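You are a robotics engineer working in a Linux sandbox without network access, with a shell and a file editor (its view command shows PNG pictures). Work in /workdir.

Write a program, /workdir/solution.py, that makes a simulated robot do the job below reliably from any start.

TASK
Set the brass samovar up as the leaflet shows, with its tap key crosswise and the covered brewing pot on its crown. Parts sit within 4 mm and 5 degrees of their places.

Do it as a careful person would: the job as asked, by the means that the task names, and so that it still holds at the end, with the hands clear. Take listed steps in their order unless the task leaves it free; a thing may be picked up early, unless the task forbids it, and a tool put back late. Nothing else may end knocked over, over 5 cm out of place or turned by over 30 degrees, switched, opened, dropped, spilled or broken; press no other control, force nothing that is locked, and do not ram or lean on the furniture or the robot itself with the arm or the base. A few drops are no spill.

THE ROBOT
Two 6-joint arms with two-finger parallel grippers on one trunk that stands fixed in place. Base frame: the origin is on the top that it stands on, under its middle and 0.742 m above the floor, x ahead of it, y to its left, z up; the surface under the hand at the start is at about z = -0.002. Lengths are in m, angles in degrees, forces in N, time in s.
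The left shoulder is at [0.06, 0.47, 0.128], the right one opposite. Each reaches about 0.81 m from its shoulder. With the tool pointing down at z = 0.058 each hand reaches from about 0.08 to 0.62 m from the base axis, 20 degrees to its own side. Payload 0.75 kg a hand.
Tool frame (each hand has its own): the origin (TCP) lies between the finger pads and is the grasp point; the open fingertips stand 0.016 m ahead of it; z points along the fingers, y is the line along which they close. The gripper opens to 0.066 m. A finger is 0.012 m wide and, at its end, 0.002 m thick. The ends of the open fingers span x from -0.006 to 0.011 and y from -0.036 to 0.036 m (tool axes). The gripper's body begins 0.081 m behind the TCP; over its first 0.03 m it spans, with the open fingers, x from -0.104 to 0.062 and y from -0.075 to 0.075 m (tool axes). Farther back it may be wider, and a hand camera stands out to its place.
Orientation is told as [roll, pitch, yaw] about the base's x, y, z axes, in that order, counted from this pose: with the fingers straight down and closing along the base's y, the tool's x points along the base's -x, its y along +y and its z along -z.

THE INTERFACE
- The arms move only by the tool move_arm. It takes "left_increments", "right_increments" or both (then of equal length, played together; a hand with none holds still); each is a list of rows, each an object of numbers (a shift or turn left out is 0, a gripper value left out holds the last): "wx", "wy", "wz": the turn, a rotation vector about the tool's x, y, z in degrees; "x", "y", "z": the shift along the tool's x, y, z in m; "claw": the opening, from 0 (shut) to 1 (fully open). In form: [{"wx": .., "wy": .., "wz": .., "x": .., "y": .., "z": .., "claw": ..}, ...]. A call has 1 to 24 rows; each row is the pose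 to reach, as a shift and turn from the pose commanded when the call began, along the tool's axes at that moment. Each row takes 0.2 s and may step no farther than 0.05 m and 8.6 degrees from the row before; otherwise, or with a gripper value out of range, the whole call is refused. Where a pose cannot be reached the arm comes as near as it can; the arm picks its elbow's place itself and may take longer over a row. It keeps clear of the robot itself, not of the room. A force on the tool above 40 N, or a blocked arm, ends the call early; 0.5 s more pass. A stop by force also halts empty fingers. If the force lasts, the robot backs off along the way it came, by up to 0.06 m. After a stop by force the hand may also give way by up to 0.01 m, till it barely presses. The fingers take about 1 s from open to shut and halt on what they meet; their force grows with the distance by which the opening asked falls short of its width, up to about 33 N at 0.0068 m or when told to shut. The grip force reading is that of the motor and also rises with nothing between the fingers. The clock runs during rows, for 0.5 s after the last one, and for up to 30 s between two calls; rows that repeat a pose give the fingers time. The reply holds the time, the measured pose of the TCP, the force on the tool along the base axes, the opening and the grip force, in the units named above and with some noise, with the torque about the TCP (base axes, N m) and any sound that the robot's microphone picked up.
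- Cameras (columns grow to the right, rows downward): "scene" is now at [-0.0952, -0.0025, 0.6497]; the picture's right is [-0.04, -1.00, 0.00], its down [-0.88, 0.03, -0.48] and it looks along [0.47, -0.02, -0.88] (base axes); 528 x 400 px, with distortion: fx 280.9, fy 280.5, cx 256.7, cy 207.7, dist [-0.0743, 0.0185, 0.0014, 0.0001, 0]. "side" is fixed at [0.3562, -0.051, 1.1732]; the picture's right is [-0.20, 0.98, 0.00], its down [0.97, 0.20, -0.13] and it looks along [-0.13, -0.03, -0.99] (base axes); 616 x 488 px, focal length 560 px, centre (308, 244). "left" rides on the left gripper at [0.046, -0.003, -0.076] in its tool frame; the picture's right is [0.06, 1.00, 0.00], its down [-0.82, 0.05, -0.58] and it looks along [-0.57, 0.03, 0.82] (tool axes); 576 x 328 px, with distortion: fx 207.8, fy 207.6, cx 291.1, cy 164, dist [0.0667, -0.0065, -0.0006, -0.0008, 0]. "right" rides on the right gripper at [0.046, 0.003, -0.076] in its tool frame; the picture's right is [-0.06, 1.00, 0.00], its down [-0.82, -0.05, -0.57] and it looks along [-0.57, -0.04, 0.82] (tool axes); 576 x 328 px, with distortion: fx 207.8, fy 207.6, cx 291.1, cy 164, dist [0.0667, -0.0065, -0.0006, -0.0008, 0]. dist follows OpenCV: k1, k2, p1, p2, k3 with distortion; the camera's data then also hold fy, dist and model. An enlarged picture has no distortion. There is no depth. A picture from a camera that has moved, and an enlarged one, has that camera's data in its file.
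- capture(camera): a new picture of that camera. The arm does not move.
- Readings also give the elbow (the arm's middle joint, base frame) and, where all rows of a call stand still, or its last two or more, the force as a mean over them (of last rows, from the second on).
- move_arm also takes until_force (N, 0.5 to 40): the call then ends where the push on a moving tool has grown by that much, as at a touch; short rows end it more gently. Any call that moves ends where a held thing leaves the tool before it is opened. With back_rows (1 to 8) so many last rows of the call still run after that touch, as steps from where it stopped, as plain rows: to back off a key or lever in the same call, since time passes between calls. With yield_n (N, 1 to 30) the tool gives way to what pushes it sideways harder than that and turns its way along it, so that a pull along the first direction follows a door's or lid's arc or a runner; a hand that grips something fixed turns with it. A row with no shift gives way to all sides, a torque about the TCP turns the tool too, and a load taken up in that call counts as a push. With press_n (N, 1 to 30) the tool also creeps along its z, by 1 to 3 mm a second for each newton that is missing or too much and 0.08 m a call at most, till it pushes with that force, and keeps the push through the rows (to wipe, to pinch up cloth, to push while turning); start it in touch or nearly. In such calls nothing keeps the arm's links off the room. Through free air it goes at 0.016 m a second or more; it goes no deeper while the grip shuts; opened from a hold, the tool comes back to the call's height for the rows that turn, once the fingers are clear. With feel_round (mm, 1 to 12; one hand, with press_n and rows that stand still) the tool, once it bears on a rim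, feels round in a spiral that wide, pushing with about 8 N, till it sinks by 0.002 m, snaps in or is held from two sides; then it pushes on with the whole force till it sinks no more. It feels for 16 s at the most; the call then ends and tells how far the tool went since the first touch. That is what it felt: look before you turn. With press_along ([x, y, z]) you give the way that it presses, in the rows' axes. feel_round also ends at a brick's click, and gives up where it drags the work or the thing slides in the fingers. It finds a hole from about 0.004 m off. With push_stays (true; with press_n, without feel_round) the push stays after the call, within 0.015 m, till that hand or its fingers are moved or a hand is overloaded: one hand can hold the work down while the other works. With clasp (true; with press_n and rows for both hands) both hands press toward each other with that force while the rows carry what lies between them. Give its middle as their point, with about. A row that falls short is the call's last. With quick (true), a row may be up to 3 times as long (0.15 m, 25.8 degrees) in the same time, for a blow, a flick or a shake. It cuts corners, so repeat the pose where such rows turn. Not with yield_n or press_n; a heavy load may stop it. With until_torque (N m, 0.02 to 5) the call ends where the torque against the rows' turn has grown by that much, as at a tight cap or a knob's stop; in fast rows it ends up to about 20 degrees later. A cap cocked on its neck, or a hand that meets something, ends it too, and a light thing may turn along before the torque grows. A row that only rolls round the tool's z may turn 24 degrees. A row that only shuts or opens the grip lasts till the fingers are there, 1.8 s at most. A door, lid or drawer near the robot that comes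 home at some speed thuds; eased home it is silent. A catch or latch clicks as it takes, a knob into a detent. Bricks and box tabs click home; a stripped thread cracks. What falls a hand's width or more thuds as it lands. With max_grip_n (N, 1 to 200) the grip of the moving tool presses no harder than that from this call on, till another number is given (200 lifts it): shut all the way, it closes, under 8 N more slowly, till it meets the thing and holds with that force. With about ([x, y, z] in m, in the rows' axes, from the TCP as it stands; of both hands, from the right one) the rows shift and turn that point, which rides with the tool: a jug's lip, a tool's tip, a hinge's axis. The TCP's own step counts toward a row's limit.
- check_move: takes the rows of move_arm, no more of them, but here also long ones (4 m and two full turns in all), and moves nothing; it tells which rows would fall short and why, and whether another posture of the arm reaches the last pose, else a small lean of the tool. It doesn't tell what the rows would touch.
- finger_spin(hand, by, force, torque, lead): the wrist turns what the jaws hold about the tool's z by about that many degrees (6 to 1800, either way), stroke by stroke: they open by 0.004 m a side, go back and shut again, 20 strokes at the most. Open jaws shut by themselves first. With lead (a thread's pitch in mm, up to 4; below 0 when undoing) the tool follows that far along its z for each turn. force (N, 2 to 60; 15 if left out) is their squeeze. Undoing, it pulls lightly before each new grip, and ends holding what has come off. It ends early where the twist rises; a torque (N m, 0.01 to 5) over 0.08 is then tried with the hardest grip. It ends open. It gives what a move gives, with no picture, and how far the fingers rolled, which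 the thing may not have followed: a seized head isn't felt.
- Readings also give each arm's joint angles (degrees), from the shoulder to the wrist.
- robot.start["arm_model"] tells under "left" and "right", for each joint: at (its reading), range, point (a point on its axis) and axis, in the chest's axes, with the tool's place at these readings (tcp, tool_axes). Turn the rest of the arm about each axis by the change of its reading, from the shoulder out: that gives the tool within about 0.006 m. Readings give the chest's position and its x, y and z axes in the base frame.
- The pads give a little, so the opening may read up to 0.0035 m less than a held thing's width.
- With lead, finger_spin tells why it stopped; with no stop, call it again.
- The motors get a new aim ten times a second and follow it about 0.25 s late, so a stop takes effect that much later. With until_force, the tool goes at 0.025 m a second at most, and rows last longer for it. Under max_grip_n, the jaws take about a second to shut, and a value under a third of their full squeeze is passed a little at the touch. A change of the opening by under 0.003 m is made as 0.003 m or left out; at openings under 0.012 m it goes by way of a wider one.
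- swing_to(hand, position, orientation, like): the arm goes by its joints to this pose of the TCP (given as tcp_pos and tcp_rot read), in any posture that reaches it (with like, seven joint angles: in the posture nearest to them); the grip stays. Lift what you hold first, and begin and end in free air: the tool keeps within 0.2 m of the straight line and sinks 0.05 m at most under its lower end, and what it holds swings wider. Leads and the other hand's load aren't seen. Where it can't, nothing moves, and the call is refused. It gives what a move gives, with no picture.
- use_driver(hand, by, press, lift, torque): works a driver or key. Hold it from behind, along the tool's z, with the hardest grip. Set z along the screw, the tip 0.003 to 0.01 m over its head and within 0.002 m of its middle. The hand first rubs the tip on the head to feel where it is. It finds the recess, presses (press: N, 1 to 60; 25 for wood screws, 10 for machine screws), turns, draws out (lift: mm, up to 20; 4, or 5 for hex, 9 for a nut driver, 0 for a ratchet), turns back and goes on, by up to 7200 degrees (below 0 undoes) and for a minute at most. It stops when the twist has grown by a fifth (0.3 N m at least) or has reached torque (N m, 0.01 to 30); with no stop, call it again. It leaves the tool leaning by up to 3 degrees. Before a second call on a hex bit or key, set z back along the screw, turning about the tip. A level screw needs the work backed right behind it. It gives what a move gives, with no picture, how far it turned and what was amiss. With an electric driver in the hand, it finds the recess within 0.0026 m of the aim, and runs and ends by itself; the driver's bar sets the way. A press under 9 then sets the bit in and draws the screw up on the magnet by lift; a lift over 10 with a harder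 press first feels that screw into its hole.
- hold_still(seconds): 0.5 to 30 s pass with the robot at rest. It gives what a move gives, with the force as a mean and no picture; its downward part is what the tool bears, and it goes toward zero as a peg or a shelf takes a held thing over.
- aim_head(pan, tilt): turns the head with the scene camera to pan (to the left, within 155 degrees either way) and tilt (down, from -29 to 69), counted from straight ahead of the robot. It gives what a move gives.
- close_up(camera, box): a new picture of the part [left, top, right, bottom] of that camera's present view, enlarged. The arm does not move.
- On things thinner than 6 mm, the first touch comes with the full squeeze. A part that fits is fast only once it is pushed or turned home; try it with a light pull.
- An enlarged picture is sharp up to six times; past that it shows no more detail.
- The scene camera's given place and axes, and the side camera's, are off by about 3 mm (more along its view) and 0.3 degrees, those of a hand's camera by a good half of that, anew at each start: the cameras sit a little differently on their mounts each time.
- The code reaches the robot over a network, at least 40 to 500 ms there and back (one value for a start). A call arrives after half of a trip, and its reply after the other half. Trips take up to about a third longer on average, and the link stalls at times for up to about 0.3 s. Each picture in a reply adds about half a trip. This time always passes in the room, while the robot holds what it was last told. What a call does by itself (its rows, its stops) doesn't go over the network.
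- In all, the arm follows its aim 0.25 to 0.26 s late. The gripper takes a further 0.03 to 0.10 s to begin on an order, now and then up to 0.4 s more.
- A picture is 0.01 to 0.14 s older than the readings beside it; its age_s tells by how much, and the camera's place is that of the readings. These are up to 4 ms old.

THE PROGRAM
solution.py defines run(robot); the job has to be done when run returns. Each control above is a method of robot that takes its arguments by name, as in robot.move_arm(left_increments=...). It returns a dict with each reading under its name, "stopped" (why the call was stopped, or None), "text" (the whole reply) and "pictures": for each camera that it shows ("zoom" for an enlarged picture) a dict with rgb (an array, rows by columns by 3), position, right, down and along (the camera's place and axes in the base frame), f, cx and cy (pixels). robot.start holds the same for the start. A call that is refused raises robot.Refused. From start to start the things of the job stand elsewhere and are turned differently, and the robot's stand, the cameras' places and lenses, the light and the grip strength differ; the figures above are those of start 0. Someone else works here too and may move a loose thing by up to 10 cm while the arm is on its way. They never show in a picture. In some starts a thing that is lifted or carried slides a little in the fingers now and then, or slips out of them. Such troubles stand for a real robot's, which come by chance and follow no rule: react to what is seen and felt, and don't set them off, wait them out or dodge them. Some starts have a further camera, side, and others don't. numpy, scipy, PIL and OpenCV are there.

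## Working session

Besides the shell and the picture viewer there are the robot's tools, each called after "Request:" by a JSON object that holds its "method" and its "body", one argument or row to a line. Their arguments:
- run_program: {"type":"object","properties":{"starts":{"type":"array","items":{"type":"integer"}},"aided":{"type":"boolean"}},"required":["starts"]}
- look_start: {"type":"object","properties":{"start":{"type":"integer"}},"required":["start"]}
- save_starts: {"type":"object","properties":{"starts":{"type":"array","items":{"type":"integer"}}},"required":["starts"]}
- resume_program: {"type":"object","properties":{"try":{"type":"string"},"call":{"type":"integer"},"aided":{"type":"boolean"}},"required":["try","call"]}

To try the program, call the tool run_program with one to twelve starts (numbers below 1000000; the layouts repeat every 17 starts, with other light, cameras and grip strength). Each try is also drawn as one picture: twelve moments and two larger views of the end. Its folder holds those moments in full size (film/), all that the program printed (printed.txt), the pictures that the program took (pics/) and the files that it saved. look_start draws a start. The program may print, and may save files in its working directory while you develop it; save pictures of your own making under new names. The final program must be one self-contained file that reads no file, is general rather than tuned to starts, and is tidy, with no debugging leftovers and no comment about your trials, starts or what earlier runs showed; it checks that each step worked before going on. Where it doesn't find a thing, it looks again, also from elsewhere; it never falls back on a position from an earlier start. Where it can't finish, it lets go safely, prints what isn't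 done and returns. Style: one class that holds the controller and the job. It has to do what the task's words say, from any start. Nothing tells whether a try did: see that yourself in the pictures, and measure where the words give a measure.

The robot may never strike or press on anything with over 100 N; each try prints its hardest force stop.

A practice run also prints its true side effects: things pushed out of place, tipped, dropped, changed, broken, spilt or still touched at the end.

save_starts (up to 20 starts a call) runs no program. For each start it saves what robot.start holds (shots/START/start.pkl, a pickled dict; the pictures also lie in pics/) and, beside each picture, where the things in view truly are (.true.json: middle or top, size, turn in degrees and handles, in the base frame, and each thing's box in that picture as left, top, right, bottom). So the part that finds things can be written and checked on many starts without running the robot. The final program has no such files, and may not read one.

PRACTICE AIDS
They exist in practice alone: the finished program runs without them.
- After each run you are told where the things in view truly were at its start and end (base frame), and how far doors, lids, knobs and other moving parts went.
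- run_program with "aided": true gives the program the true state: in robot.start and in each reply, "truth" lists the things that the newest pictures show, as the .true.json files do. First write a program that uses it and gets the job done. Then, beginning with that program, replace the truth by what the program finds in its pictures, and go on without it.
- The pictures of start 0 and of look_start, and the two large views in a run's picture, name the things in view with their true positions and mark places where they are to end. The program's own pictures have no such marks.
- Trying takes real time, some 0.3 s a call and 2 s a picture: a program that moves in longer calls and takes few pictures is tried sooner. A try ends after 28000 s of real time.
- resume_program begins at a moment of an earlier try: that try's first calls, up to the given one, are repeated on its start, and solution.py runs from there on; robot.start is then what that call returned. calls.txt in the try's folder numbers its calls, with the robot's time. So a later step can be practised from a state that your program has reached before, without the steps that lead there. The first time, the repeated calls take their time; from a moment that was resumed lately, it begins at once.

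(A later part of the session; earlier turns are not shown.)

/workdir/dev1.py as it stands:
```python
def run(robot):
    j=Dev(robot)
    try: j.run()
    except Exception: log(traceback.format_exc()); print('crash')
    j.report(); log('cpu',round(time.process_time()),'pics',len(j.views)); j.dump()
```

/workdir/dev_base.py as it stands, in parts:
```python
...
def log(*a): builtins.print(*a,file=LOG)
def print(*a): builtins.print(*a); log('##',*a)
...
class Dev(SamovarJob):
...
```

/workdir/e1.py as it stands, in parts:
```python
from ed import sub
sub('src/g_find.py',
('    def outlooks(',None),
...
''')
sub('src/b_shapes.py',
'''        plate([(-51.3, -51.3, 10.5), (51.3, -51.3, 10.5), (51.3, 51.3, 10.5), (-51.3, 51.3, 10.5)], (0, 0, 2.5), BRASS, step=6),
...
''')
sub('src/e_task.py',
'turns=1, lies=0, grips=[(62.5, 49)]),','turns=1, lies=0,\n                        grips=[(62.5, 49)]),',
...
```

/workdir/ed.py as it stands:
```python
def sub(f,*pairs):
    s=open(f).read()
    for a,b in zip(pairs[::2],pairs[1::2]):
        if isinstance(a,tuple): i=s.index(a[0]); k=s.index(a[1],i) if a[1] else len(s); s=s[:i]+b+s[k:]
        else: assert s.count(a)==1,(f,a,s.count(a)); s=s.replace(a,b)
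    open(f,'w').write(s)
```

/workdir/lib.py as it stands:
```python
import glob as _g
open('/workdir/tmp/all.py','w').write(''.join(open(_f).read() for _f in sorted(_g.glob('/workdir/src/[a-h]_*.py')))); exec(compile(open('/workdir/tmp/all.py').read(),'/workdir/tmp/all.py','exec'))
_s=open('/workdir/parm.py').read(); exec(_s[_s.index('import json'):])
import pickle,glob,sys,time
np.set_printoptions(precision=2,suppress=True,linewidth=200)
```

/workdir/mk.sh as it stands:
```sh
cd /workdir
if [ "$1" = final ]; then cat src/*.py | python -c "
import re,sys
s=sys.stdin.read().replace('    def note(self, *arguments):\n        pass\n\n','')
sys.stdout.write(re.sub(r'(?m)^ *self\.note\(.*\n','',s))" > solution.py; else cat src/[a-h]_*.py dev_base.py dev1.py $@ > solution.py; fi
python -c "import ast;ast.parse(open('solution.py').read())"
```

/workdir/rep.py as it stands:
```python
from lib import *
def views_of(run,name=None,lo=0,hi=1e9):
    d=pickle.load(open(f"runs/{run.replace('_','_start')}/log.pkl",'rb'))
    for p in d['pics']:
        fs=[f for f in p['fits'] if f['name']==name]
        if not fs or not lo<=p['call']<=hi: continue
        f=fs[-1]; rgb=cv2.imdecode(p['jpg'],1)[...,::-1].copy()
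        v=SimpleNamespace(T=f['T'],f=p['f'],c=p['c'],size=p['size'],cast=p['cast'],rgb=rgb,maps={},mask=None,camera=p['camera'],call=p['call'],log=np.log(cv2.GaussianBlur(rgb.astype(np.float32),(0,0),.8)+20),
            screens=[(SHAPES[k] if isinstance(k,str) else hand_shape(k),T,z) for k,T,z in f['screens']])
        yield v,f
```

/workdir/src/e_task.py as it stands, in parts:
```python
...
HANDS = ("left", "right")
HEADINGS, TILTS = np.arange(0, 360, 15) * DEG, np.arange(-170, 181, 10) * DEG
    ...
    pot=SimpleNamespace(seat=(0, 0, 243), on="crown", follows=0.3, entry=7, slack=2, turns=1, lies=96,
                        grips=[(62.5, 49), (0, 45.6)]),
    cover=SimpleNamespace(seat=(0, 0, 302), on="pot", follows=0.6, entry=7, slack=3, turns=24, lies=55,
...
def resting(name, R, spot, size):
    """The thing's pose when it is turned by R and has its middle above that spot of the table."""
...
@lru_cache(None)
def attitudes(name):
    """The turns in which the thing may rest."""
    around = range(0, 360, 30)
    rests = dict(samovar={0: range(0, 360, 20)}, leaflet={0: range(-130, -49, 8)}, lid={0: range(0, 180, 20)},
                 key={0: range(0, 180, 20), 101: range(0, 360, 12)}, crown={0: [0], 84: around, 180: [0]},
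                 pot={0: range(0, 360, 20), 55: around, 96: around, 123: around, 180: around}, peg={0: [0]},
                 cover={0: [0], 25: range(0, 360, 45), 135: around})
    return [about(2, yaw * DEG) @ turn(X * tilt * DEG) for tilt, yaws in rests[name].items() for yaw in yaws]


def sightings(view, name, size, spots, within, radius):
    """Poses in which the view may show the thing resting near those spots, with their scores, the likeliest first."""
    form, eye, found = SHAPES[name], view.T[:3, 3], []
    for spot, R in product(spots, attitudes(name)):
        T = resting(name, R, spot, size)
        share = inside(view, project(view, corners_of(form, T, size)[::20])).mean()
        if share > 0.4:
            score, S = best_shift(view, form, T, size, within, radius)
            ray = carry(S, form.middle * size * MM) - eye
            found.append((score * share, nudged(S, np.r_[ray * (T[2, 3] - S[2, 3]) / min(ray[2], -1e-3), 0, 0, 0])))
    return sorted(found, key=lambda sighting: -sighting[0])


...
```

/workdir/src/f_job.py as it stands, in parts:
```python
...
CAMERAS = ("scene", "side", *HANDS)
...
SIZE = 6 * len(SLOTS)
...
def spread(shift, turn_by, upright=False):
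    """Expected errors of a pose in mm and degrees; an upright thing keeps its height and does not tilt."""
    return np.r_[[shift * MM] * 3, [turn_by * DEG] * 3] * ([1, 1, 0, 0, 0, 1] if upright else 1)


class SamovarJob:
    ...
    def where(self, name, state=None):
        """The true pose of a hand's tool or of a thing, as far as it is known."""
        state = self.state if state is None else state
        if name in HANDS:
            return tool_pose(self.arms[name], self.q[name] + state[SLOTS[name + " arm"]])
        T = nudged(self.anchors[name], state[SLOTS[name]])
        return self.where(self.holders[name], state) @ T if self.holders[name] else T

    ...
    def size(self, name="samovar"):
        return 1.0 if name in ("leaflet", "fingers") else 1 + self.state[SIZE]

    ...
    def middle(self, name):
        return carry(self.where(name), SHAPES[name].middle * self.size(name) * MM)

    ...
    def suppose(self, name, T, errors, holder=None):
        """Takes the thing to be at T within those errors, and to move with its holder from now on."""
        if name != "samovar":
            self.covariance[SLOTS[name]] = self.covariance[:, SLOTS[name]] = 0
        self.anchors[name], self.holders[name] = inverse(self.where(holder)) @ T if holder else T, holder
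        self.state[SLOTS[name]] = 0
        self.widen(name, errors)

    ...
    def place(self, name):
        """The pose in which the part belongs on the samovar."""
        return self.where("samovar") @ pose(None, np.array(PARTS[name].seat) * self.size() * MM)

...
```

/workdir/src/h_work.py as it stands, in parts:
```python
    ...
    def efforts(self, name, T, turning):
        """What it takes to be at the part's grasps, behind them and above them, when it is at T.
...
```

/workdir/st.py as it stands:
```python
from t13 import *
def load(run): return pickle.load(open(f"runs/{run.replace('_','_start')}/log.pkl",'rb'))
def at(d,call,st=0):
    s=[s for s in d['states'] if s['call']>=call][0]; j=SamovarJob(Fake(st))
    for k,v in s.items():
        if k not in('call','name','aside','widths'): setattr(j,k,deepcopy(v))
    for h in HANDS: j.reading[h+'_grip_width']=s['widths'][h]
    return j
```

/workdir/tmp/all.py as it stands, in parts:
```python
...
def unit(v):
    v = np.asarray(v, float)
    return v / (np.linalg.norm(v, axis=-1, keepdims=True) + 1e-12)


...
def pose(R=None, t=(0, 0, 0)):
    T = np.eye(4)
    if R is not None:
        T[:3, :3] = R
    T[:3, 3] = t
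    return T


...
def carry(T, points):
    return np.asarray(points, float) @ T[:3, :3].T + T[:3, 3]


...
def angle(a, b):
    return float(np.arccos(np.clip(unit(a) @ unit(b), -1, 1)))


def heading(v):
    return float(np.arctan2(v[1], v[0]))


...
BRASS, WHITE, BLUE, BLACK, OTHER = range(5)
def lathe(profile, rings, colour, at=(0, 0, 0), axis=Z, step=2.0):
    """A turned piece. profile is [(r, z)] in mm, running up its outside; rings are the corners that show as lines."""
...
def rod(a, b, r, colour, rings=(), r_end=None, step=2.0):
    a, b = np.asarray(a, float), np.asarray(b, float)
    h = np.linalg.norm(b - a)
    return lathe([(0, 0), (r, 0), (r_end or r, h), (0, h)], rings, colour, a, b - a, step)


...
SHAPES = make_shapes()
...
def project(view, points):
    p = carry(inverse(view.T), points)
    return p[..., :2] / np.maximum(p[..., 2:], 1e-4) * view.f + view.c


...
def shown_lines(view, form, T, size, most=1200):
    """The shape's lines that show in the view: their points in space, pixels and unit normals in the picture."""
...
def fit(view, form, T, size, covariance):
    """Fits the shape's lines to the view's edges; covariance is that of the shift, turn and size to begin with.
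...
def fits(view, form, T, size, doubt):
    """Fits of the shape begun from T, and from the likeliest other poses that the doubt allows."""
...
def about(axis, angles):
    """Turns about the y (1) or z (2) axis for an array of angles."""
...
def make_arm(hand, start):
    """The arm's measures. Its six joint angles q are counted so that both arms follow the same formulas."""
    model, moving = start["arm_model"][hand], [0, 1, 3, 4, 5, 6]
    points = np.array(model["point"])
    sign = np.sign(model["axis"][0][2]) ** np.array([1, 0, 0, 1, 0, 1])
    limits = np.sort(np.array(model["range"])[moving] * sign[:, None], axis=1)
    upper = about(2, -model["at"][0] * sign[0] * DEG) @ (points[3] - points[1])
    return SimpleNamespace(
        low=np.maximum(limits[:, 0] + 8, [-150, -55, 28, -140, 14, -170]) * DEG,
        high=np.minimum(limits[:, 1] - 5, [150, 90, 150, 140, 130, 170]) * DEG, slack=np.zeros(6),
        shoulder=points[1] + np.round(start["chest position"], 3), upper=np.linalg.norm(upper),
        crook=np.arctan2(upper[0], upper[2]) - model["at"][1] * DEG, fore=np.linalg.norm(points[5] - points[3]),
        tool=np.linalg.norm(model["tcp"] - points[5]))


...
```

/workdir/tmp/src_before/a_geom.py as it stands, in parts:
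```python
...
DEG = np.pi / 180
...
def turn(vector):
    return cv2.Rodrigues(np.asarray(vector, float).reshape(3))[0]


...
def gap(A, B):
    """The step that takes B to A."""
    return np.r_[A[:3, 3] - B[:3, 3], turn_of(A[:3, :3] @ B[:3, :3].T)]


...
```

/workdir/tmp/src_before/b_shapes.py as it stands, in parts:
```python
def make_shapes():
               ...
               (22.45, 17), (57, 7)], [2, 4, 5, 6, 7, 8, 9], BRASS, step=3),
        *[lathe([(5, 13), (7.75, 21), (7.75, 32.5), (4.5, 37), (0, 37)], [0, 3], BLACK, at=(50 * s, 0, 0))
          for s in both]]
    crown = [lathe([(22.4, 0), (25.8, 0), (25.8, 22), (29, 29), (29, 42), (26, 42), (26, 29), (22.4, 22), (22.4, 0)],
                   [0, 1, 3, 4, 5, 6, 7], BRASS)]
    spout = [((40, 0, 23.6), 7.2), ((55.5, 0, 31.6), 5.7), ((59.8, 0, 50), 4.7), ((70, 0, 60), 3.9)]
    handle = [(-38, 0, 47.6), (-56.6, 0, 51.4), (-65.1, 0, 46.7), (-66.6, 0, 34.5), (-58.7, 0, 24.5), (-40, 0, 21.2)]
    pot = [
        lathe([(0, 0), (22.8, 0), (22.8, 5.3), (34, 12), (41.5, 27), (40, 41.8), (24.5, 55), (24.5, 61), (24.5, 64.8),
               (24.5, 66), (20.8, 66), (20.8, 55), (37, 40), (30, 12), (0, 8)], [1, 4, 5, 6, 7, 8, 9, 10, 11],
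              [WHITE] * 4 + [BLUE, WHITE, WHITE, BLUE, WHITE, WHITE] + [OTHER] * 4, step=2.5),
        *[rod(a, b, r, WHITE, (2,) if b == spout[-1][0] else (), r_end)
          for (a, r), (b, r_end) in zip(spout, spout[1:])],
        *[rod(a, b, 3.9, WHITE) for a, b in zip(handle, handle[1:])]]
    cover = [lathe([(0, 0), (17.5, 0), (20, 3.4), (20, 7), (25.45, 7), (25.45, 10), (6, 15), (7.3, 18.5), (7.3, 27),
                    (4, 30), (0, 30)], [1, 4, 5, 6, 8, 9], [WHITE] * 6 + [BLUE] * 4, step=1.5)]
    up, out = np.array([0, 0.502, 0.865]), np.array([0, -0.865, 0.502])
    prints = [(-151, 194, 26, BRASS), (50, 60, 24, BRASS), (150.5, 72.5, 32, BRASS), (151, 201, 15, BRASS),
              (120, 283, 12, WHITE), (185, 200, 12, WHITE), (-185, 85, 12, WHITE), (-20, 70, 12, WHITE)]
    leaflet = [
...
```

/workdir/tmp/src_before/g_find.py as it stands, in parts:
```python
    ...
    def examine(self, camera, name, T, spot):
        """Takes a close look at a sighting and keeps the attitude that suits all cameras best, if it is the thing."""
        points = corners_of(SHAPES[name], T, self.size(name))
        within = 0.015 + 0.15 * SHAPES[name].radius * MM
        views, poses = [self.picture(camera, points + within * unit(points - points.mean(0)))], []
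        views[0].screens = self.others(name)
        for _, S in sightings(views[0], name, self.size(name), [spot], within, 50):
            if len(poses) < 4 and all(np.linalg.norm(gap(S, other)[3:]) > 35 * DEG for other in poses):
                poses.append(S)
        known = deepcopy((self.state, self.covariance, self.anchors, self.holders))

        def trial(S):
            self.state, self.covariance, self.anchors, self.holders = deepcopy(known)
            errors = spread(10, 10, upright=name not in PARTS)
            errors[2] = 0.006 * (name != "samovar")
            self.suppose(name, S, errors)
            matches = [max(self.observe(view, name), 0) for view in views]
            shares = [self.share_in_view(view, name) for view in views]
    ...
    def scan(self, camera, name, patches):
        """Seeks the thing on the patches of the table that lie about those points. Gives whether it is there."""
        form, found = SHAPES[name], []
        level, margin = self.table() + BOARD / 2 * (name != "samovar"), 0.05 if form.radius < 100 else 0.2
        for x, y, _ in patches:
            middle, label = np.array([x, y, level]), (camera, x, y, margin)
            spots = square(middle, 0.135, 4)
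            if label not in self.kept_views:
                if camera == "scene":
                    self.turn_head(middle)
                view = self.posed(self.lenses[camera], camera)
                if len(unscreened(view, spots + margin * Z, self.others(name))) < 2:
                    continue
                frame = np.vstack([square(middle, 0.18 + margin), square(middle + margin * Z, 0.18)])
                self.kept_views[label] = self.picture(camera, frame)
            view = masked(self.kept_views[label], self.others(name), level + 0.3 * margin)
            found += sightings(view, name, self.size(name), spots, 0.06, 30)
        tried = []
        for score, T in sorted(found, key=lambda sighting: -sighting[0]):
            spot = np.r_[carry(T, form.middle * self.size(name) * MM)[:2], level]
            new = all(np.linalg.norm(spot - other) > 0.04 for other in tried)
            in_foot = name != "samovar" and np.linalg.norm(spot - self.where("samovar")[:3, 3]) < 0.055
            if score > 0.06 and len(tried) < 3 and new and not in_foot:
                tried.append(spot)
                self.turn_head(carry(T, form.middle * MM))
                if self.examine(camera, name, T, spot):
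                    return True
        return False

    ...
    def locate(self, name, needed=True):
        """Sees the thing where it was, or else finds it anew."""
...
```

```bash
cd /workdir && sed -n '/^def lathe/,/^def rod/p' src/a_geom.py; sed -n '/^def outline/,/^def /p' src/a_geom.py; cat > t35.py <<'EOF'
from rep import *
ims=[]
for v,f in views_of('026_232','pot',268,320):
    if v.call not in (268,271,278): continue
    v.screens=[s for s in v.screens if s[0] is not SHAPES['pot']]
    S=resting('pot',about(2,166*DEG)@turn(X*np.pi),np.array([.4055,-.204,0]),1.064)
    D=np.diag(np.r_[spread(3,1),.003]**2)
    o=max(fits(v,SHAPES['pot'],S,1.064,D),key=lambda o:o.match); print(v.camera,o.match,gap(o.T,S)/spread(1,1),o.size)
    im=cv2.resize(v.rgb[...,::-1],None,fx=2,fy=2,interpolation=cv2.INTER_CUBIC)
    px=shown_lines(v,SHAPES['pot'],o.T,o.size)[1]
    for u in px: cv2.circle(im,tuple(int((x*2+.5)*16) for x in u),14,(0,255,0),-1,cv2.LINE_AA,4)
    c=(px.min(0)+px.max(0)); ims.append(cv2.getRectSubPix(im,(660,560),tuple(c)))
cv2.imwrite('tmp/a.png',np.hstack(ims))
EOF
OMP_NUM_THREADS=1 python t35.py
```

```text
def lathe(profile, rings, colour, at=(0, 0, 0), axis=Z, step=2.0):
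    """A turned piece. profile is [(r, z)] in mm, running up its outside; rings are the corners that show as lines."""
    F, at = swing(Z, axis), np.asarray(at, float)
    colours = colour if isinstance(colour, list) else [colour] * (len(profile) - 1)
    piece = SimpleNamespace(cones=[], blocks=[], edges=[], skin=[])
    for (r0, z0), (r1, z1), c in zip(profile, profile[1:], colours):
        z1 = z1 if abs(z1 - z0) > 0.02 else z0 + 0.02
        piece.cones.append(np.r_[at, F.ravel(), r0, z0, r1, z1, step])
        n = int(np.pi * (r0 + r1) * np.hypot(r1 - r0, z1 - z0) / (2.5 * step) ** 2) + 1
        k = np.arange(n)
        u, a = 0.15 + 0.7 * (k + 0.5) / n, k * 2.39996
        out = np.c_[np.cos(a), np.sin(a), 0 * a]
        points = out * (r0 + u * (r1 - r0))[:, None] + np.outer(z0 + u * (z1 - z0), Z)
        normals = unit(out * (z1 - z0) - Z * (r1 - r0))
        piece.skin.append(np.c_[points @ F.T + at, normals @ F.T, np.full(n, c)])
    for ring in rings:
        r, z = profile[ring] if isinstance(ring, int) else ring
        a = np.linspace(0, 2 * np.pi, max(12, 4 * round(np.pi * round(r) / step / 2)), endpoint=False)
        points = np.c_[r * np.cos(a), r * np.sin(a), z + 0 * a]
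        piece.edges.append(np.c_[points @ F.T + at, np.c_[-np.sin(a), np.cos(a), 0 * a] @ F.T])
    return piece


def rod(a, b, r, colour, rings=(), r_end=None, step=2.0):
def outline(form, eye):
    """Points and directions of the shape's lines as seen from the eye, and where to test whether they show."""
    i, u = form.flank, form.flank_u
    e = np.einsum("ni,nij->nj", eye - form.at[i], form.axes[i])
    cos = (form.r0[i] + form.dr[i] / form.dz[i] * (e[:, 2] - form.z0[i])) / (np.hypot(e[:, 0], e[:, 1]) + 1e-9)
    keep = np.tile((abs(cos) < 0.97) & (form.dz[i] > 0), 2)
    half = np.arccos(np.clip(cos, -1, 1))
    a = (np.tile(np.arctan2(e[:, 1], e[:, 0]), 2) + np.r_[half, -half])[keep]
    i, u = np.tile(i, 2)[keep], np.tile(u, 2)[keep]
    out = form.axes[i, :, 0] * np.cos(a)[:, None] + form.axes[i, :, 1] * np.sin(a)[:, None]
    up, dr, dz = form.axes[i, :, 2], form.dr[i, None], form.dz[i, None]
    points = form.at[i] + out * (form.r0[i, None] + u[:, None] * dr) + up * (form.z0[i, None] + u[:, None] * dz)
    return (np.vstack([form.edges[:, :3], points]), np.vstack([form.edges[:, 3:], unit(out * dr + up * dz)]),
            np.vstack([form.edges[:, :3], points + 0.1 * unit(out * dz - up * dr)]))


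def distance(form, T, points, far=0.1):
scene 0.3155424892902374 [ 3.1  -6.96 -4.86 -0.86 -1.15 -0.77] 1.0626730126734512
side 0.4656711518764496 [ 0.47 -0.54 -0.94  0.55  0.25 -1.3 ] 1.0630363050554823
right 0.41591137647628784 [-2.41 -2.44 -4.06  0.96  0.32 -3.6 ] 1.0642009145165996
```

View /workdir/tmp/a.png

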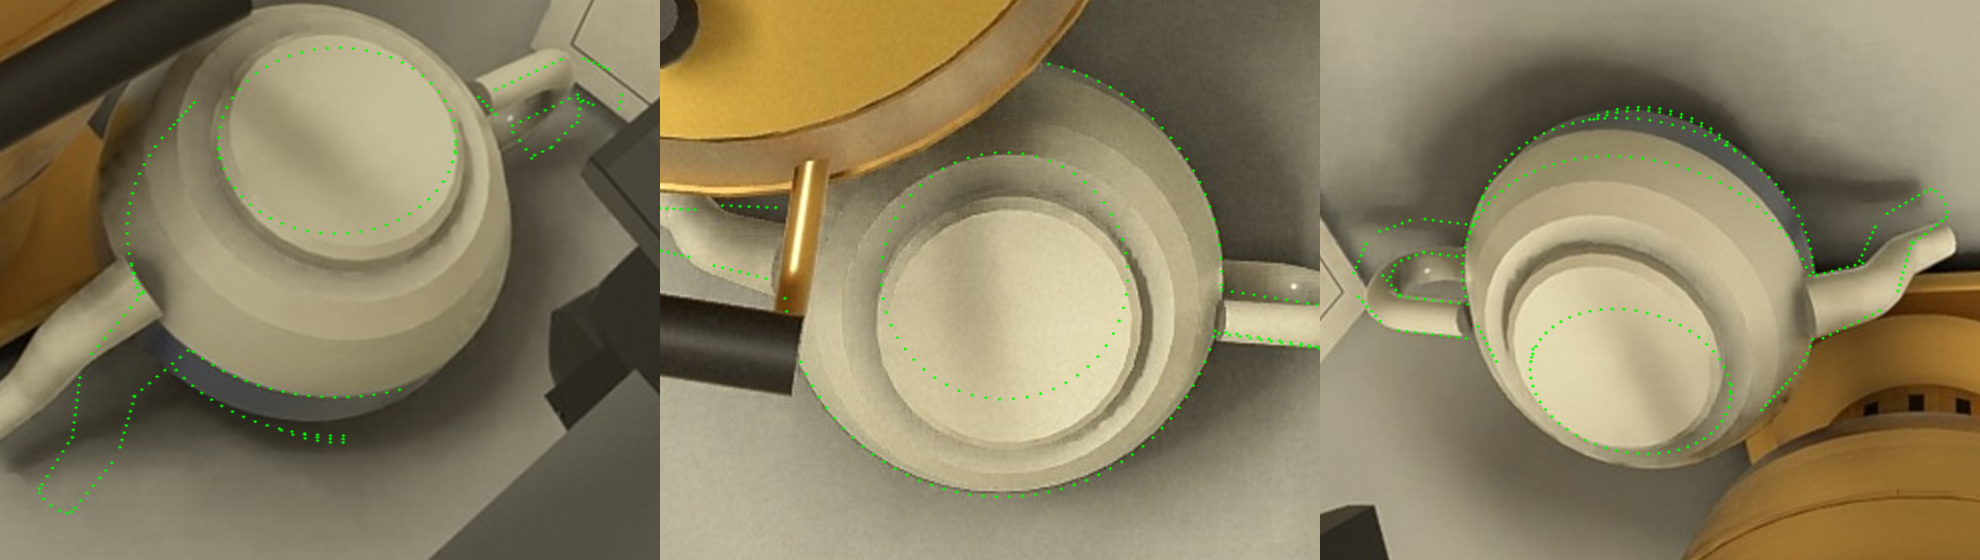

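```bash
cd /workdir && sed -i 's/turn(X\*np.pi)/turn(X*198*DEG)/; s/spread(3,1)/spread(4,5)/; s/,o.size)$/,o.size,angle(o.T[:3,2],Z)\/DEG)/' t35.py && OMP_NUM_THREADS=1 python t35.py
```

```text
scene 0.2834152281284332 [ -3.87 -12.11  -2.18   3.5   -5.25   0.69] 1.0650945772700078 165.99213346461906
side 0.5349938869476318 [-2.46 -3.14  0.14  1.83 -3.19  4.96] 1.0641133911557115 164.19391092794095
right 0.3686365485191345 [ -2.14  -6.43 -11.55   7.14  -0.78  -3.21] 1.0682247053363114 169.0279049002088
```

View /workdir/tmp/a.png

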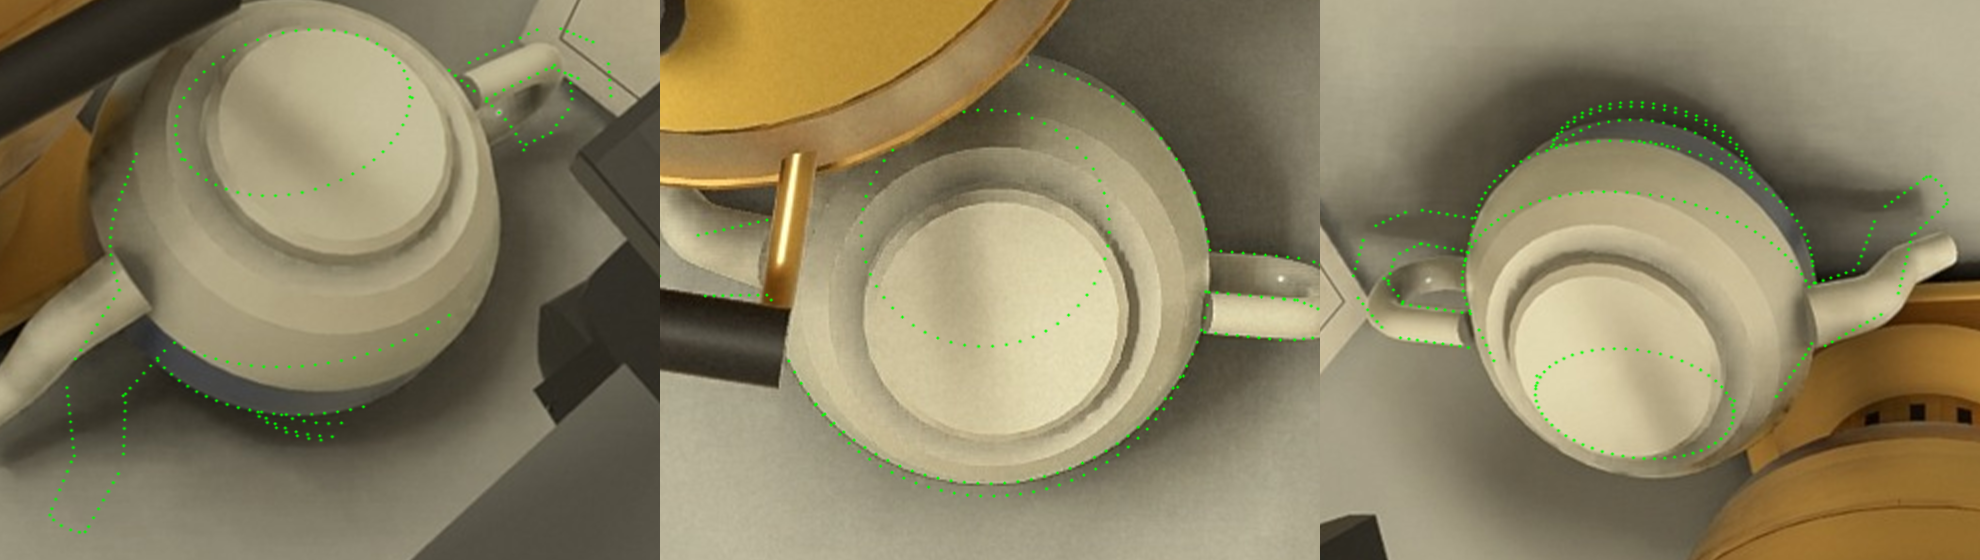

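```bash
cd /workdir && sed -i 's/turn(X\*198\*DEG)/turn(X*162*DEG)/' t35.py && OMP_NUM_THREADS=1 python t35.py
```

```text
scene 0.7039498686790466 [-2.2  -2.72  1.36  0.4   0.44 -2.34] 1.0658796656220302 161.72316134317288
side 0.8051540851593018 [ 2.69 -0.28 -1.54  1.21  4.1   0.22] 1.0625553525046925 161.33620234722238
right 0.777140200138092 [-0.82 -2.19 -6.63 -0.09  4.3   0.22] 1.0636528903793936 162.62967434544987
```

View /workdir/tmp/a.png

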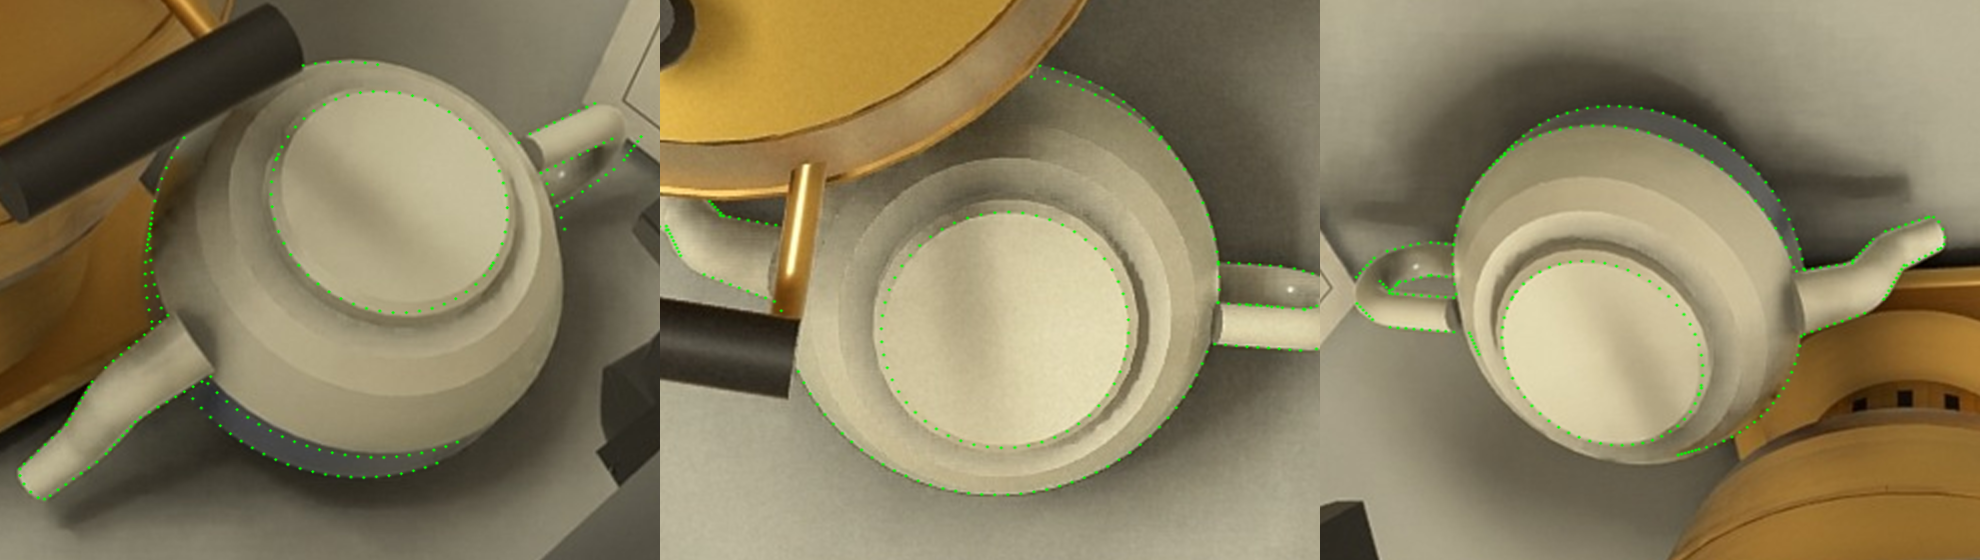

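```bash
cd /workdir && cat > t36.py <<'EOF'
from rep import *
vs=[]
for v,f in views_of('026_232','pot',268,320):
    if v.call not in (268,271,278): continue
    v.screens=[s for s in v.screens if s[0] is not SHAPES['pot']]
    S=resting('pot',turn(Y*4*DEG)@about(2,166*DEG)@turn(X*162*DEG),np.array([.4055,-.204,0]),1.064)
    D=np.diag(np.r_[spread(4,.7),.001]**2)
    o=max(fits(v,SHAPES['pot'],S,1.064,D),key=lambda o:o.match); print(v.camera,o.match); vs.append((v,o.T))
rs=np.arange(18,45,.1); zs=np.arange(-3,45,.1); a=np.linspace(0,2*np.pi,90,endpoint=False)
ims=[]
for v,T in vs:
    g=cv2.GaussianBlur(v.log.mean(2),(0,0),.8); gy,gx=np.gradient(g)
    R,Zz,A=np.meshgrid(rs,zs,a,indexing='ij')
    P=np.stack([R*np.cos(A),R*np.sin(A),Zz],-1)*1.064e-3; P2=np.stack([R*np.cos(A+.01),R*np.sin(A+.01),Zz],-1)*1.064e-3
    u=project(v,carry(T,P.reshape(-1,3))); t=unit(project(v,carry(T,P2.reshape(-1,3)))-u)
    ui=np.clip(np.round(u).astype(int),0,v.size-1); G=np.c_[gx[ui[:,1],ui[:,0]],gy[ui[:,1],ui[:,0]]]
    n=abs(G[:,0]*t[:,1]-G[:,1]*t[:,0]); l=abs((G*t).sum(1))
    s=(n**2/(n**2+9*l**2+.008**2)).reshape(R.shape).mean(2); ims.append(s.T[::-1])
tot=sum(ims)/3
from scipy.ndimage import maximum_filter
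for i,j in np.argwhere((tot==maximum_filter(tot,15))&(tot>.28)): print(round(rs[j],1),round(zs[::-1][i],1),round(tot[i,j],2))
cv2.imwrite('tmp/a.png',np.uint8(np.clip(np.hstack(ims+[tot])*400,0,255)))
EOF
OMP_NUM_THREADS=1 python t36.py
```

```text
scene 0.8193174004554749
side 0.8015478253364563
right 0.769151508808136
32.9 44.9 0.3
44.8 44.0 0.33
43.5 43.2 0.34
44.7 42.6 0.34
40.1 42.4 0.49
39.8 41.6 0.49
42.8 40.6 0.32
40.9 39.0 0.5
44.7 39.0 0.39
36.0 38.6 0.35
44.3 37.5 0.38
42.1 34.7 0.45
33.8 34.5 0.29
33.5 32.2 0.29
32.9 30.4 0.28
35.2 29.6 0.3
33.2 29.3 0.28
36.1 28.9 0.3
44.9 28.5 0.35
41.3 28.2 0.71
35.9 27.5 0.29
33.8 26.5 0.29
35.3 25.9 0.3
33.7 25.2 0.29
37.6 24.6 0.35
33.6 24.1 0.31
37.2 23.6 0.35
30.7 22.9 0.35
36.2 21.8 0.38
39.0 18.8 0.5
34.0 17.0 0.45
40.6 14.2 0.28
36.0 12.2 0.77
19.7 10.9 0.31
29.2 10.8 0.54
20.5 8.5 0.32
30.9 6.4 0.69
25.7 6.3 0.67
40.3 4.1 0.3
30.0 3.5 0.59
26.7 2.8 0.63
24.2 2.6 0.86
29.6 2.3 0.59
29.1 1.5 0.59
27.6 0.8 0.63
22.3 -0.3 0.77
25.5 -1.2 0.67
26.1 -2.3 0.67
```

```bash
cd /workdir && cat > t37.py <<'EOF'
from rep import *
out=[]
for run in ('025_222','025_224','026_229','026_233'):
    for v,f in views_of(run,'pot',60):
        D=np.diag(np.r_[spread(2,2),.002]**2)
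        o=fit(v,SHAPES['pot'],f['found'],f['size'],D)
        if f['match']>.6: out.append(np.r_[o.match,gap(o.T,f['found'])/spread(1,1)])
out=np.array(out); print(len(out),out.mean(0),out.std(0))
EOF
OMP_NUM_THREADS=1 python t37.py; cat > tmp/e.py <<'EOF'
import sys; sys.path.insert(0,'/workdir')
from ed import sub
sub('src/b_shapes.py',
('''        lathe([(0, 0), (22.8, 0)''','''        *[rod(a, b, r, WHITE, (2,)'''),
'''        lathe([(0, 0), (22.2, 0), (24, 2.7), (24, 6.8), (31, 6.8), (36, 12.5), (41.5, 27.5), (40, 41.8), (24.5, 55),
               (24.5, 61), (24.5, 64.8), (24.5, 66), (20.8, 66), (20.8, 55), (37, 40), (30, 12), (0, 8)],
              [1, 2, *range(4, 14)], [WHITE] * 6 + [BLUE, WHITE, WHITE, BLUE, WHITE, WHITE] + [OTHER] * 4, step=2.5),
''')
sub('src/e_task.py','(0, 45.6)','(1.5, 48)')
EOF
python tmp/e.py;  OMP_NUM_THREADS=1 python t37.py; OMP_NUM_THREADS=1 python t35.py
```

```text
135 [ 0.84  0.   -0.02  0.14 -0.01 -0.01  0.  ] [0.05 0.21 0.21 0.37 0.22 0.24 0.13]
135 [ 0.84 -0.04 -0.03  0.2  -0.02 -0.02  0.  ] [0.06 0.25 0.24 0.39 0.2  0.24 0.14]
scene 0.8549486994743347 [ 2.12 -0.85 -2.66  1.02  4.87  0.51] 1.065813187554503 161.51139520222566
side 0.7919678688049316 [ 2.95 -0.14 -1.92  0.91  4.55  0.23] 1.0665382994983805 161.63517159127616
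right 0.8675771951675415 [-0.69 -2.67 -6.38  0.28  4.66  0.63] 1.0623571919120938 162.24320119146802
```

```bash
cd /workdir && cat > tmp/e.py <<'EOF'
import sys; sys.path.insert(0,'/workdir')
from ed import sub
sub('src/e_task.py',
('''def attitudes(name):''','''    around = range'''),
'''def attitudes(name, closely):
    """The turns in which the thing may rest. A close look also allows for a fallen pot's leaning and rolling."""
''',
'''55: around, 96: around, 123: around, 180: around}''','''55: around, 96: around, 123: around, 180: [0]}''',
'''    return [about(2, yaw * DEG) @ turn(X * tilt * DEG) for tilt, yaws in rests[name].items() for yaw in yaws]
''','''    turns = [(yaw, tilt, 0) for tilt, yaws in rests[name].items() for yaw in yaws]
    if closely and name == "pot":
        turns += product(range(0, 360, 15), (60, 96, 123, 160, 180), (-30, 0, 30, 150, 180, 210))
    return Rotation.from_euler("ZXZ", turns, degrees=True).as_matrix()
''',
'product(spots, attitudes(name))','product(spots, attitudes(name, closely=len(spots) == 1))')
EOF
python tmp/e.py; cat > t34.py <<'EOF'
from rep import *
def test(v,sp,size):
    v.screens=[s for s in v.screens if s[0] is not SHAPES['pot']]
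    t=time.time(); ss=sightings(v,'pot',size,[sp],.026,50); poses=[]; t=time.time()-t
    for sc,S in ss:
        if len(poses)<4 and all(np.linalg.norm(gap(S,o)[3:])>35*DEG for _,o in poses): poses.append((sc,S))
    D=np.diag(np.r_[spread(10,10),.005]**2)
    print(v.call,v.camera,round(t,1),[(round(float(sc),2),round(angle(S[:3,2],Z)/DEG),round(heading(S[:3,0])/DEG),round(max(o.match for o in fits(v,SHAPES['pot'],S,size,D)),2)) for sc,S in poses])
for v,f in views_of('026_232','pot',268,320):
    if v.call in (268,271,278): test(v,np.array([.405,-.208,0]),1.064)
for run in ('025_222','025_223','025_224','025_225','025_226','026_229','026_233'):
    for v,f in views_of(run,'pot',0,45):
        if f['match']>.7 and f['found'][2,2]>.99: test(v,f['found'][:3,3],f['size']); break
EOF
OMP_NUM_THREADS=1 python t34.py; grep -l 'DROP pot' runs/019*/log.txt; grep -h 'examined pot' runs/019*/log.txt | awk '{print $4,$6,$7,$8,$3}' | sed -n 1,30p | tr '\n' ';'
```

```text
268 scene 3.9 [(0.26, 160, 165, 0.85), (0.24, 160, -15, 0.72), (0.22, 160, 92, 0.83), (0.22, 160, -73, 0.81)]
271 side 3.3 [(0.17, 160, -13, 0.73), (0.16, 160, 167, 0.79), (0.16, 160, -58, 0.71), (0.15, 180, -90, 0.72)]
278 right 3.9 [(0.21, 160, 165, 0.87), (0.2, 160, -15, 0.77), (0.17, 160, -58, 0.74), (0.16, 160, 122, 0.73)]
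26 scene 2.7 [(0.16, 180, -90, 0.42), (0.16, 180, 0, 0.4), (0.16, 180, 165, 0.38), (0.16, 180, 90, 0.36)]
27 scene 3.3 [(0.22, 180, 75, 0.5), (0.21, 180, -105, 0.46), (0.16, 180, -45, 0.43), (0.16, 180, 135, 0.41)]
25 scene 2.7 [(0.27, 0, 60, 0.8), (0.25, 0, 100, 0.73), (0.25, 0, -120, 0.88), (0.24, 0, 140, 0.74)]
36 side 2.4 [(0.26, 0, -160, 0.76), (0.23, 0, 20, 0.7), (0.22, 0, -120, 0.71), (0.22, 0, 160, 0.72)]
27 scene 3.4 [(0.2, 0, -160, 0.78), (0.2, 0, 0, 0.75), (0.2, 0, -100, 0.74), (0.2, 0, 140, 0.77)]
27 scene 2.5 [(0.18, 180, -180, 0.35), (0.18, 180, -75, 0.4), (0.18, 160, 0, 0.42), (0.17, 180, -120, 0.4)]
runs/019_start3/log.txt
runs/019_start5/log.txt
runs/019_start9/log.txt
[29 [ 247.5 -332.5 scene;[340 [ 246.5 -337.6 scene;[523 [ 246.5 -337.6 scene;[25 [382.3 -80.2 -2.5] scene;[300 [ 480. -135.1 scene;[301 [ 287.6 -281.4 scene;[302 [ 452.9 -232. scene;[304 [ 482.8 -136.1 side;[305 [ 314.7 -273.8 side;[306 [411.6 -14. -2.3] side;[308 [ 289.3 -241.1 left;[309 [ 212.3 -222.3 left;[310 [204.8 53.2 -2.3] left;[312 [440.6 -88.1 -2.3] right;[313 [430.3 -34. -2.3] right;[314 [251.9 30. -2.3] right;[321 [ 480.5 -135.8 scene;[322 [ 289. -278.8 scene;[323 [182.3 -79.8 -2.3] scene;[330 [ 481.5 -136.3 side;[331 [242.6 450.5 -2.3] side;[332 [ 314.9 -274.9 side;[339 [ 204.1 -490.2 left;[340 [ 206.8 -370.5 left;[341 [ 291.5 -239.6 left;[348 [ 291.9 -327.2 right;[349 [235.3 397.3 -2.3] right;[350 [448.7 -90.9 -2.3] right;[354 [ 473.7 -125.8 left;[355 [447.7 -15.3 -2.3] left;
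```

```bash
cd /workdir && cat > tmp/e.py <<'EOF'
import sys; sys.path.insert(0,'/workdir')
from ed import sub
sub('src/e_task.py',
('''def attitudes(name, closely):''','''def sightings'''),
'''def attitudes(name):
    """The turns in which the thing may rest. For the pot a second lot follows: how it may lean after a fall."""
    around = range(0, 360, 30)
    rests = dict(samovar={0: range(0, 360, 20)}, leaflet={0: range(-130, -49, 8)}, lid={0: range(0, 180, 20)},
                 key={0: range(0, 180, 20), 101: range(0, 360, 12)}, crown={0: [0], 84: around, 180: [0]},
                 pot={0: range(0, 360, 20), 55: around, 90: around, 125: around, 180: [0]}, peg={0: [0]},
                 cover={0: [0], 25: range(0, 360, 45), 135: around})
    lots = [[(yaw, tilt, 0) for tilt, yaws in rests[name].items() for yaw in yaws]]
    if name == "pot":
        lots.append(list(product(range(0, 360, 15), (60, 96, 123, 160, 180), (-30, 0, 30, 150, 180, 210))))
    return [Rotation.from_euler("ZXZ", lot, degrees=True).as_matrix() for lot in lots]


''',
'def sightings(view, name, size, spots, within, radius):','def sightings(view, name, size, spots, turns, within, radius):',
'product(spots, attitudes(name, closely=len(spots) == 1))','product(spots, turns)')
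sub('src/g_find.py',
'''        for _, S in sightings(views[0], name, self.size(name), [spot], within, 50):
            if len(poses) < 4 and all(np.linalg.norm(gap(S, other)[3:]) > 35 * DEG for other in poses):
                poses.append(S)
''','''        for turns in attitudes(name)[:1 + len(self.missing[name])]:
            unlike = []
            for _, S in sightings(views[0], name, self.size(name), [spot], turns, within, 50):
                if len(unlike) < 4 and all(np.linalg.norm(gap(S, other)[3:]) > 35 * DEG for other in unlike):
                    unlike.append(S)
            poses += unlike
''',
'sightings(view, name, self.size(name), spots, 0.06, 30)','sightings(view, name, self.size(name), spots, attitudes(name)[0], 0.06, 30)')
EOF
python tmp/e.py; cat > resume.py <<'EOF'
_run=run
def run(robot):
    log('start keys',list(robot.start),list(robot.start.get('pictures') or {}))
    start=dict(robot.start); start['pictures']={}
    for c in CAMERAS:
        try: start['pictures'].update(robot.capture(camera=c)['pictures'])
        except robot.Refused: pass
    start.setdefault('arm_model',ARM_MODEL)
    class R:
        def __getattr__(s,k): return start if k=='start' else getattr(robot,k)
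    _cal=Dev.calibrate
    def cal(s):
        _cal(s); s.locate('samovar')
        for n in SEATED: s.missing[n]=[s.place(n)[:3,3]]; s.locate(n)
        for n,p in NEAR.items(): s.missing[n]=[np.array(p)]
    Dev.calibrate=cal
    _run(R())
EOF
python - <<'EOF'
import pickle,numpy as np
m=pickle.load(open('/workdir/shots/0/start.pkl','rb'))['arm_model']
open('/workdir/resume.py','a').write('ARM_MODEL='+repr(m)+'\n')
print(repr(m)[:200])
EOF
echo "SEATED=['key','lid','crown']; NEAR=dict(pot=(.38,-.2,.3))" > tmp/r.py; sh mk.sh resume.py tmp/r.py
```

```text
{'left': {'at': [51.13, 15.48, 0.0, 59.02, 0.08, 106.83, 50.9], 'range': [[-175.0, 175.0], [-104.0, 70.0], [0.0, 0.0], [2.0, 178.0], [-175.0, 175.0], [-105.0, 126.0], [-175.0, 175.0]], 'point': [[0.06
```

Request:
{"method": "resume_program", "body": {
  "try": "026_start232",
  "call": 266,
  "aided": true
}}

```text
start 232: the program ran to its end; ended at 570 s after 68 calls; force stops 0; side effects: none; picture: runs/027_start232/film.png
truly, at the start (base frame, m): brass charcoal samovar middle [0.346, -0.102, 0.115], turned -106.0 degrees; brass tap key middle [0.246, 0.135, 0.025], turned 81.0 degrees; samovar ring lid middle [0.532, 0.11, 0.021], turned 166.0 degrees; samovar crown middle [0.029, -0.173, 0.017], turned -61.0 degrees; small brewing pot middle [0.367, -0.382, 0.039], turned 172.0 degrees; brewing pot cover middle [0.139, -0.278, 0.01], turned 99.0 degrees; teapot board middle [0.309, -0.41, -0.001], turned -94.0 degrees; samovar lid board middle [0.406, 0.192, 0.012], turned -105.0 degrees; samovar leaflet middle [0.569, -0.42, 0.127], turned -97.0 degrees
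truly, at the end (base frame, m): brass charcoal samovar middle [0.346, -0.102, 0.115], turned -106.0 degrees; brass tap key middle [0.257, -0.077, 0.098], turned 74.0 degrees; samovar ring lid middle [0.366, -0.108, 0.199], turned 74.0 degrees; samovar crown middle [0.367, -0.108, 0.239], turned -83.0 degrees; small brewing pot middle [0.407, -0.206, 0.036], turned 166.0 degrees; brewing pot cover middle [0.139, -0.278, 0.01], turned 99.0 degrees; teapot board middle [0.309, -0.41, -0.001], turned -94.0 degrees; samovar leaflet middle [0.569, -0.42, 0.127], turned -97.0 degrees
crash
```

```bash
cd /workdir && grep -v '     see\|examined' runs/027_start232/log.txt | cut -c1-170 | tail -32
```

```text
start keys ['stopped', 'text', 'clock', 'left_tcp_pos', 'left_tcp_rot', 'left_contact_force', 'left_wrist_torque', 'left_grip_width', 'left_finger_force', 'left_joint ang
Traceback (most recent call last):
  File "solution.py", line 1735, in run
    try: j.run()
         ~~~~~^^
  File "solution.py", line 1644, in run
    self.calibrate()
    ~~~~~~~~~~~~~~^^
  File "solution.py", line 1750, in cal
    _cal(s); s.locate('samovar')
             ~~~~~~~~^^^^^^^^^^^
  File "solution.py", line 1338, in locate
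    raise RuntimeError(f"the {name} is nowhere to be seen")
RuntimeError: the samovar is nowhere to be seen

## crash
cpu 75 pics 52
```

```bash
cd /workdir && python - <<'EOF'
from ed import sub
sub('resume.py','''        _cal(s); s.locate('samovar')
        for n in SEATED: s.missing[n]=[s.place(n)[:3,3]]; s.locate(n)
''','''        _cal(s); s.suppose('samovar',pose(about(2,SAM[2]*DEG),(*SAM[:2],-.003)),spread(5,3,True)); s.missing['samovar']=[s.middle('samovar')]; s.state[SIZE]=SAM[3]-1
        for n,a in SEATED.items(): s.suppose(n,s.place(n),spread(2,2),holder='samovar'); del s.missing[n]
        s.locate('samovar')
''')
EOF
echo "SAM=(.366,-.108,-106,1.064); SEATED=dict(key=0,lid=0,crown=0); NEAR=dict(pot=(.38,-.2,.3))" > tmp/r.py; sh mk.sh resume.py tmp/r.py
```

```text
(no output)
```

Request:
{"method": "resume_program", "body": {
  "try": "026_start232",
  "call": 266,
  "aided": true
}}

```text
start 232: the program ran to its end; ended at 748 s after 260 calls; force stops 0; side effects: none; picture: runs/028_start232/film.png
truly, at the start (base frame, m): brass charcoal samovar middle [0.346, -0.102, 0.115], turned -106.0 degrees; brass tap key middle [0.246, 0.135, 0.025], turned 81.0 degrees; samovar ring lid middle [0.532, 0.11, 0.021], turned 166.0 degrees; samovar crown middle [0.029, -0.173, 0.017], turned -61.0 degrees; small brewing pot middle [0.367, -0.382, 0.039], turned 172.0 degrees; brewing pot cover middle [0.139, -0.278, 0.01], turned 99.0 degrees; teapot board middle [0.309, -0.41, -0.001], turned -94.0 degrees; samovar lid board middle [0.406, 0.192, 0.012], turned -105.0 degrees; samovar leaflet middle [0.569, -0.42, 0.127], turned -97.0 degrees
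truly, at the end (base frame, m): brass charcoal samovar middle [0.346, -0.102, 0.115], turned -106.0 degrees; brass tap key middle [0.257, -0.077, 0.098], turned 74.0 degrees; samovar ring lid middle [0.366, -0.108, 0.199], turned 74.0 degrees; samovar crown middle [0.367, -0.108, 0.239], turned -83.0 degrees; small brewing pot middle [0.407, -0.206, 0.036], turned 166.0 degrees; brewing pot cover middle [0.139, -0.278, 0.01], turned 99.0 degrees; teapot board middle [0.309, -0.41, -0.001], turned -94.0 degrees; samovar leaflet middle [0.569, -0.42, 0.127], turned -97.0 degrees
Setback: no hand can move the pot.
Setback: no hand can move the pot.
Setback: no hand can move the pot.
Setback: no hand can move the pot.
Setback: no hand can move the pot.
Setback: no hand can move the pot.
Setback: no hand can move the pot.
Setback: no hand can move the pot.
Setback: no hand can move the pot.
Setback: no hand can move the pot.
Setback: no hand can move the pot.
Setback: no hand can move the pot.
Not in place: pot, cover.
```

```bash
cd /workdir && grep -v '     see\|examined\|scanned' runs/028_start232/log.txt | cut -c1-150 | sed -n 2,12p; cat t13.py | head -30; cat > t38.py <<'EOF'
from st import *
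d=load('028_232'); j=at(d,0)
here=j.efforts('pot',j.where('pot'),False)[0]
print([(HANDS[h],round(HEADINGS[i]/DEG),round(TILTS[k]/DEG),round(float(here[h,i,k]),1)) for h,i,k in np.argwhere(np.isfinite(here))])
EOF
OMP_NUM_THREADS=1 python t38.py
```

```text
FOUND samovar [5 t=444] at [ 343.5 -100.1  116.7] yaw=-106 tilt=0 size=1.067 err=[-2.5  1.9  1.7] yaw=0 tilt=0/0
FOUND leaflet [16 t=444] at [ 567.  -417.1  124.4] yaw=-97 tilt=0 size=1.067 err=[-2.   2.9 -2.6] yaw=-0 tilt=0/0
FOUND pot [20 t=444] at [ 405.4 -203.7   38.2] yaw=166 tilt=162 size=1.066 err=[-1.6  2.3  2.2] yaw=0 tilt=162/162
FOUND cover [38 t=444] at [ 137.  -276.8   14. ] yaw=2 tilt=0 size=1.065 err=[-2.   1.2  4. ] yaw=83 tilt=0/0
FOUND peg [42 t=444] at [307.8 185.7   4.9] yaw=-1 tilt=0 size=1.066 
PLAN pot [51 t=444] cost=inf left heading=0 tilt=-170 spot=None turn=0
## Setback: no hand can move the pot.
PLAN pot [66 t=444] cost=inf left heading=0 tilt=-170 spot=None turn=0
## Setback: no hand can move the pot.
PLAN pot [81 t=444] cost=inf left heading=0 tilt=-170 spot=None turn=0
## Setback: no hand can move the pot.
from lib import *
import time
class Fake:
    def __init__(s,st): s.start=pickle.load(open(f'shots/{st}/start.pkl','rb'))
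def job(st,tr=None):
    j=SamovarJob(Fake(st)); tr=tr or truth(st); s=true_size(tr); j.state[SIZE]=s-1
    for n in ('samovar',*PARTS): j.suppose(n,true_pose(n,tr[n],s),spread(1,1))
    t=tr.get('leaflet') or dict(yaw=-90,centre=[.56,-.35,0],foot_top_z=[0]); R=turn(Z*t['yaw']*DEG); j.suppose('leaflet',pose(R,np.r_[(np.array(t['centre'])-R@Y*.0965)[:2],t['foot_top_z'][0]]),spread(1,1))
    for h,side in zip(HANDS,(1,-1)): j.q[h]=joints_for(j.arms[h],pose(tilted(-side*75*DEG,25*DEG),(0.24,side*0.43,0.35)))
    return j
if __name__=='__main__':
  for st in map(int,sys.argv[1:]):
    j=job(st); out=[]
    def note(kind,name,cost,way): out.append(f"{name}:{cost:.1f} {way[0][0]} h{HEADINGS[way[1][0]]/DEG:.0f} t{TILTS[way[1][1]]/DEG:.0f} turn{way[3]/DEG:.0f}"+('' if way[2] is None else ' SPOT'))
    j.note=note; t0=time.time()
    for n in PARTS:
        try: j.plan(n,False)
        except RuntimeError as e: pass
        j.suppose(n,j.seat(n),spread(1,1))
    print(st,' | '.join(out),f'{time.time()-t0:.0f}s',flush=True)
[]
```

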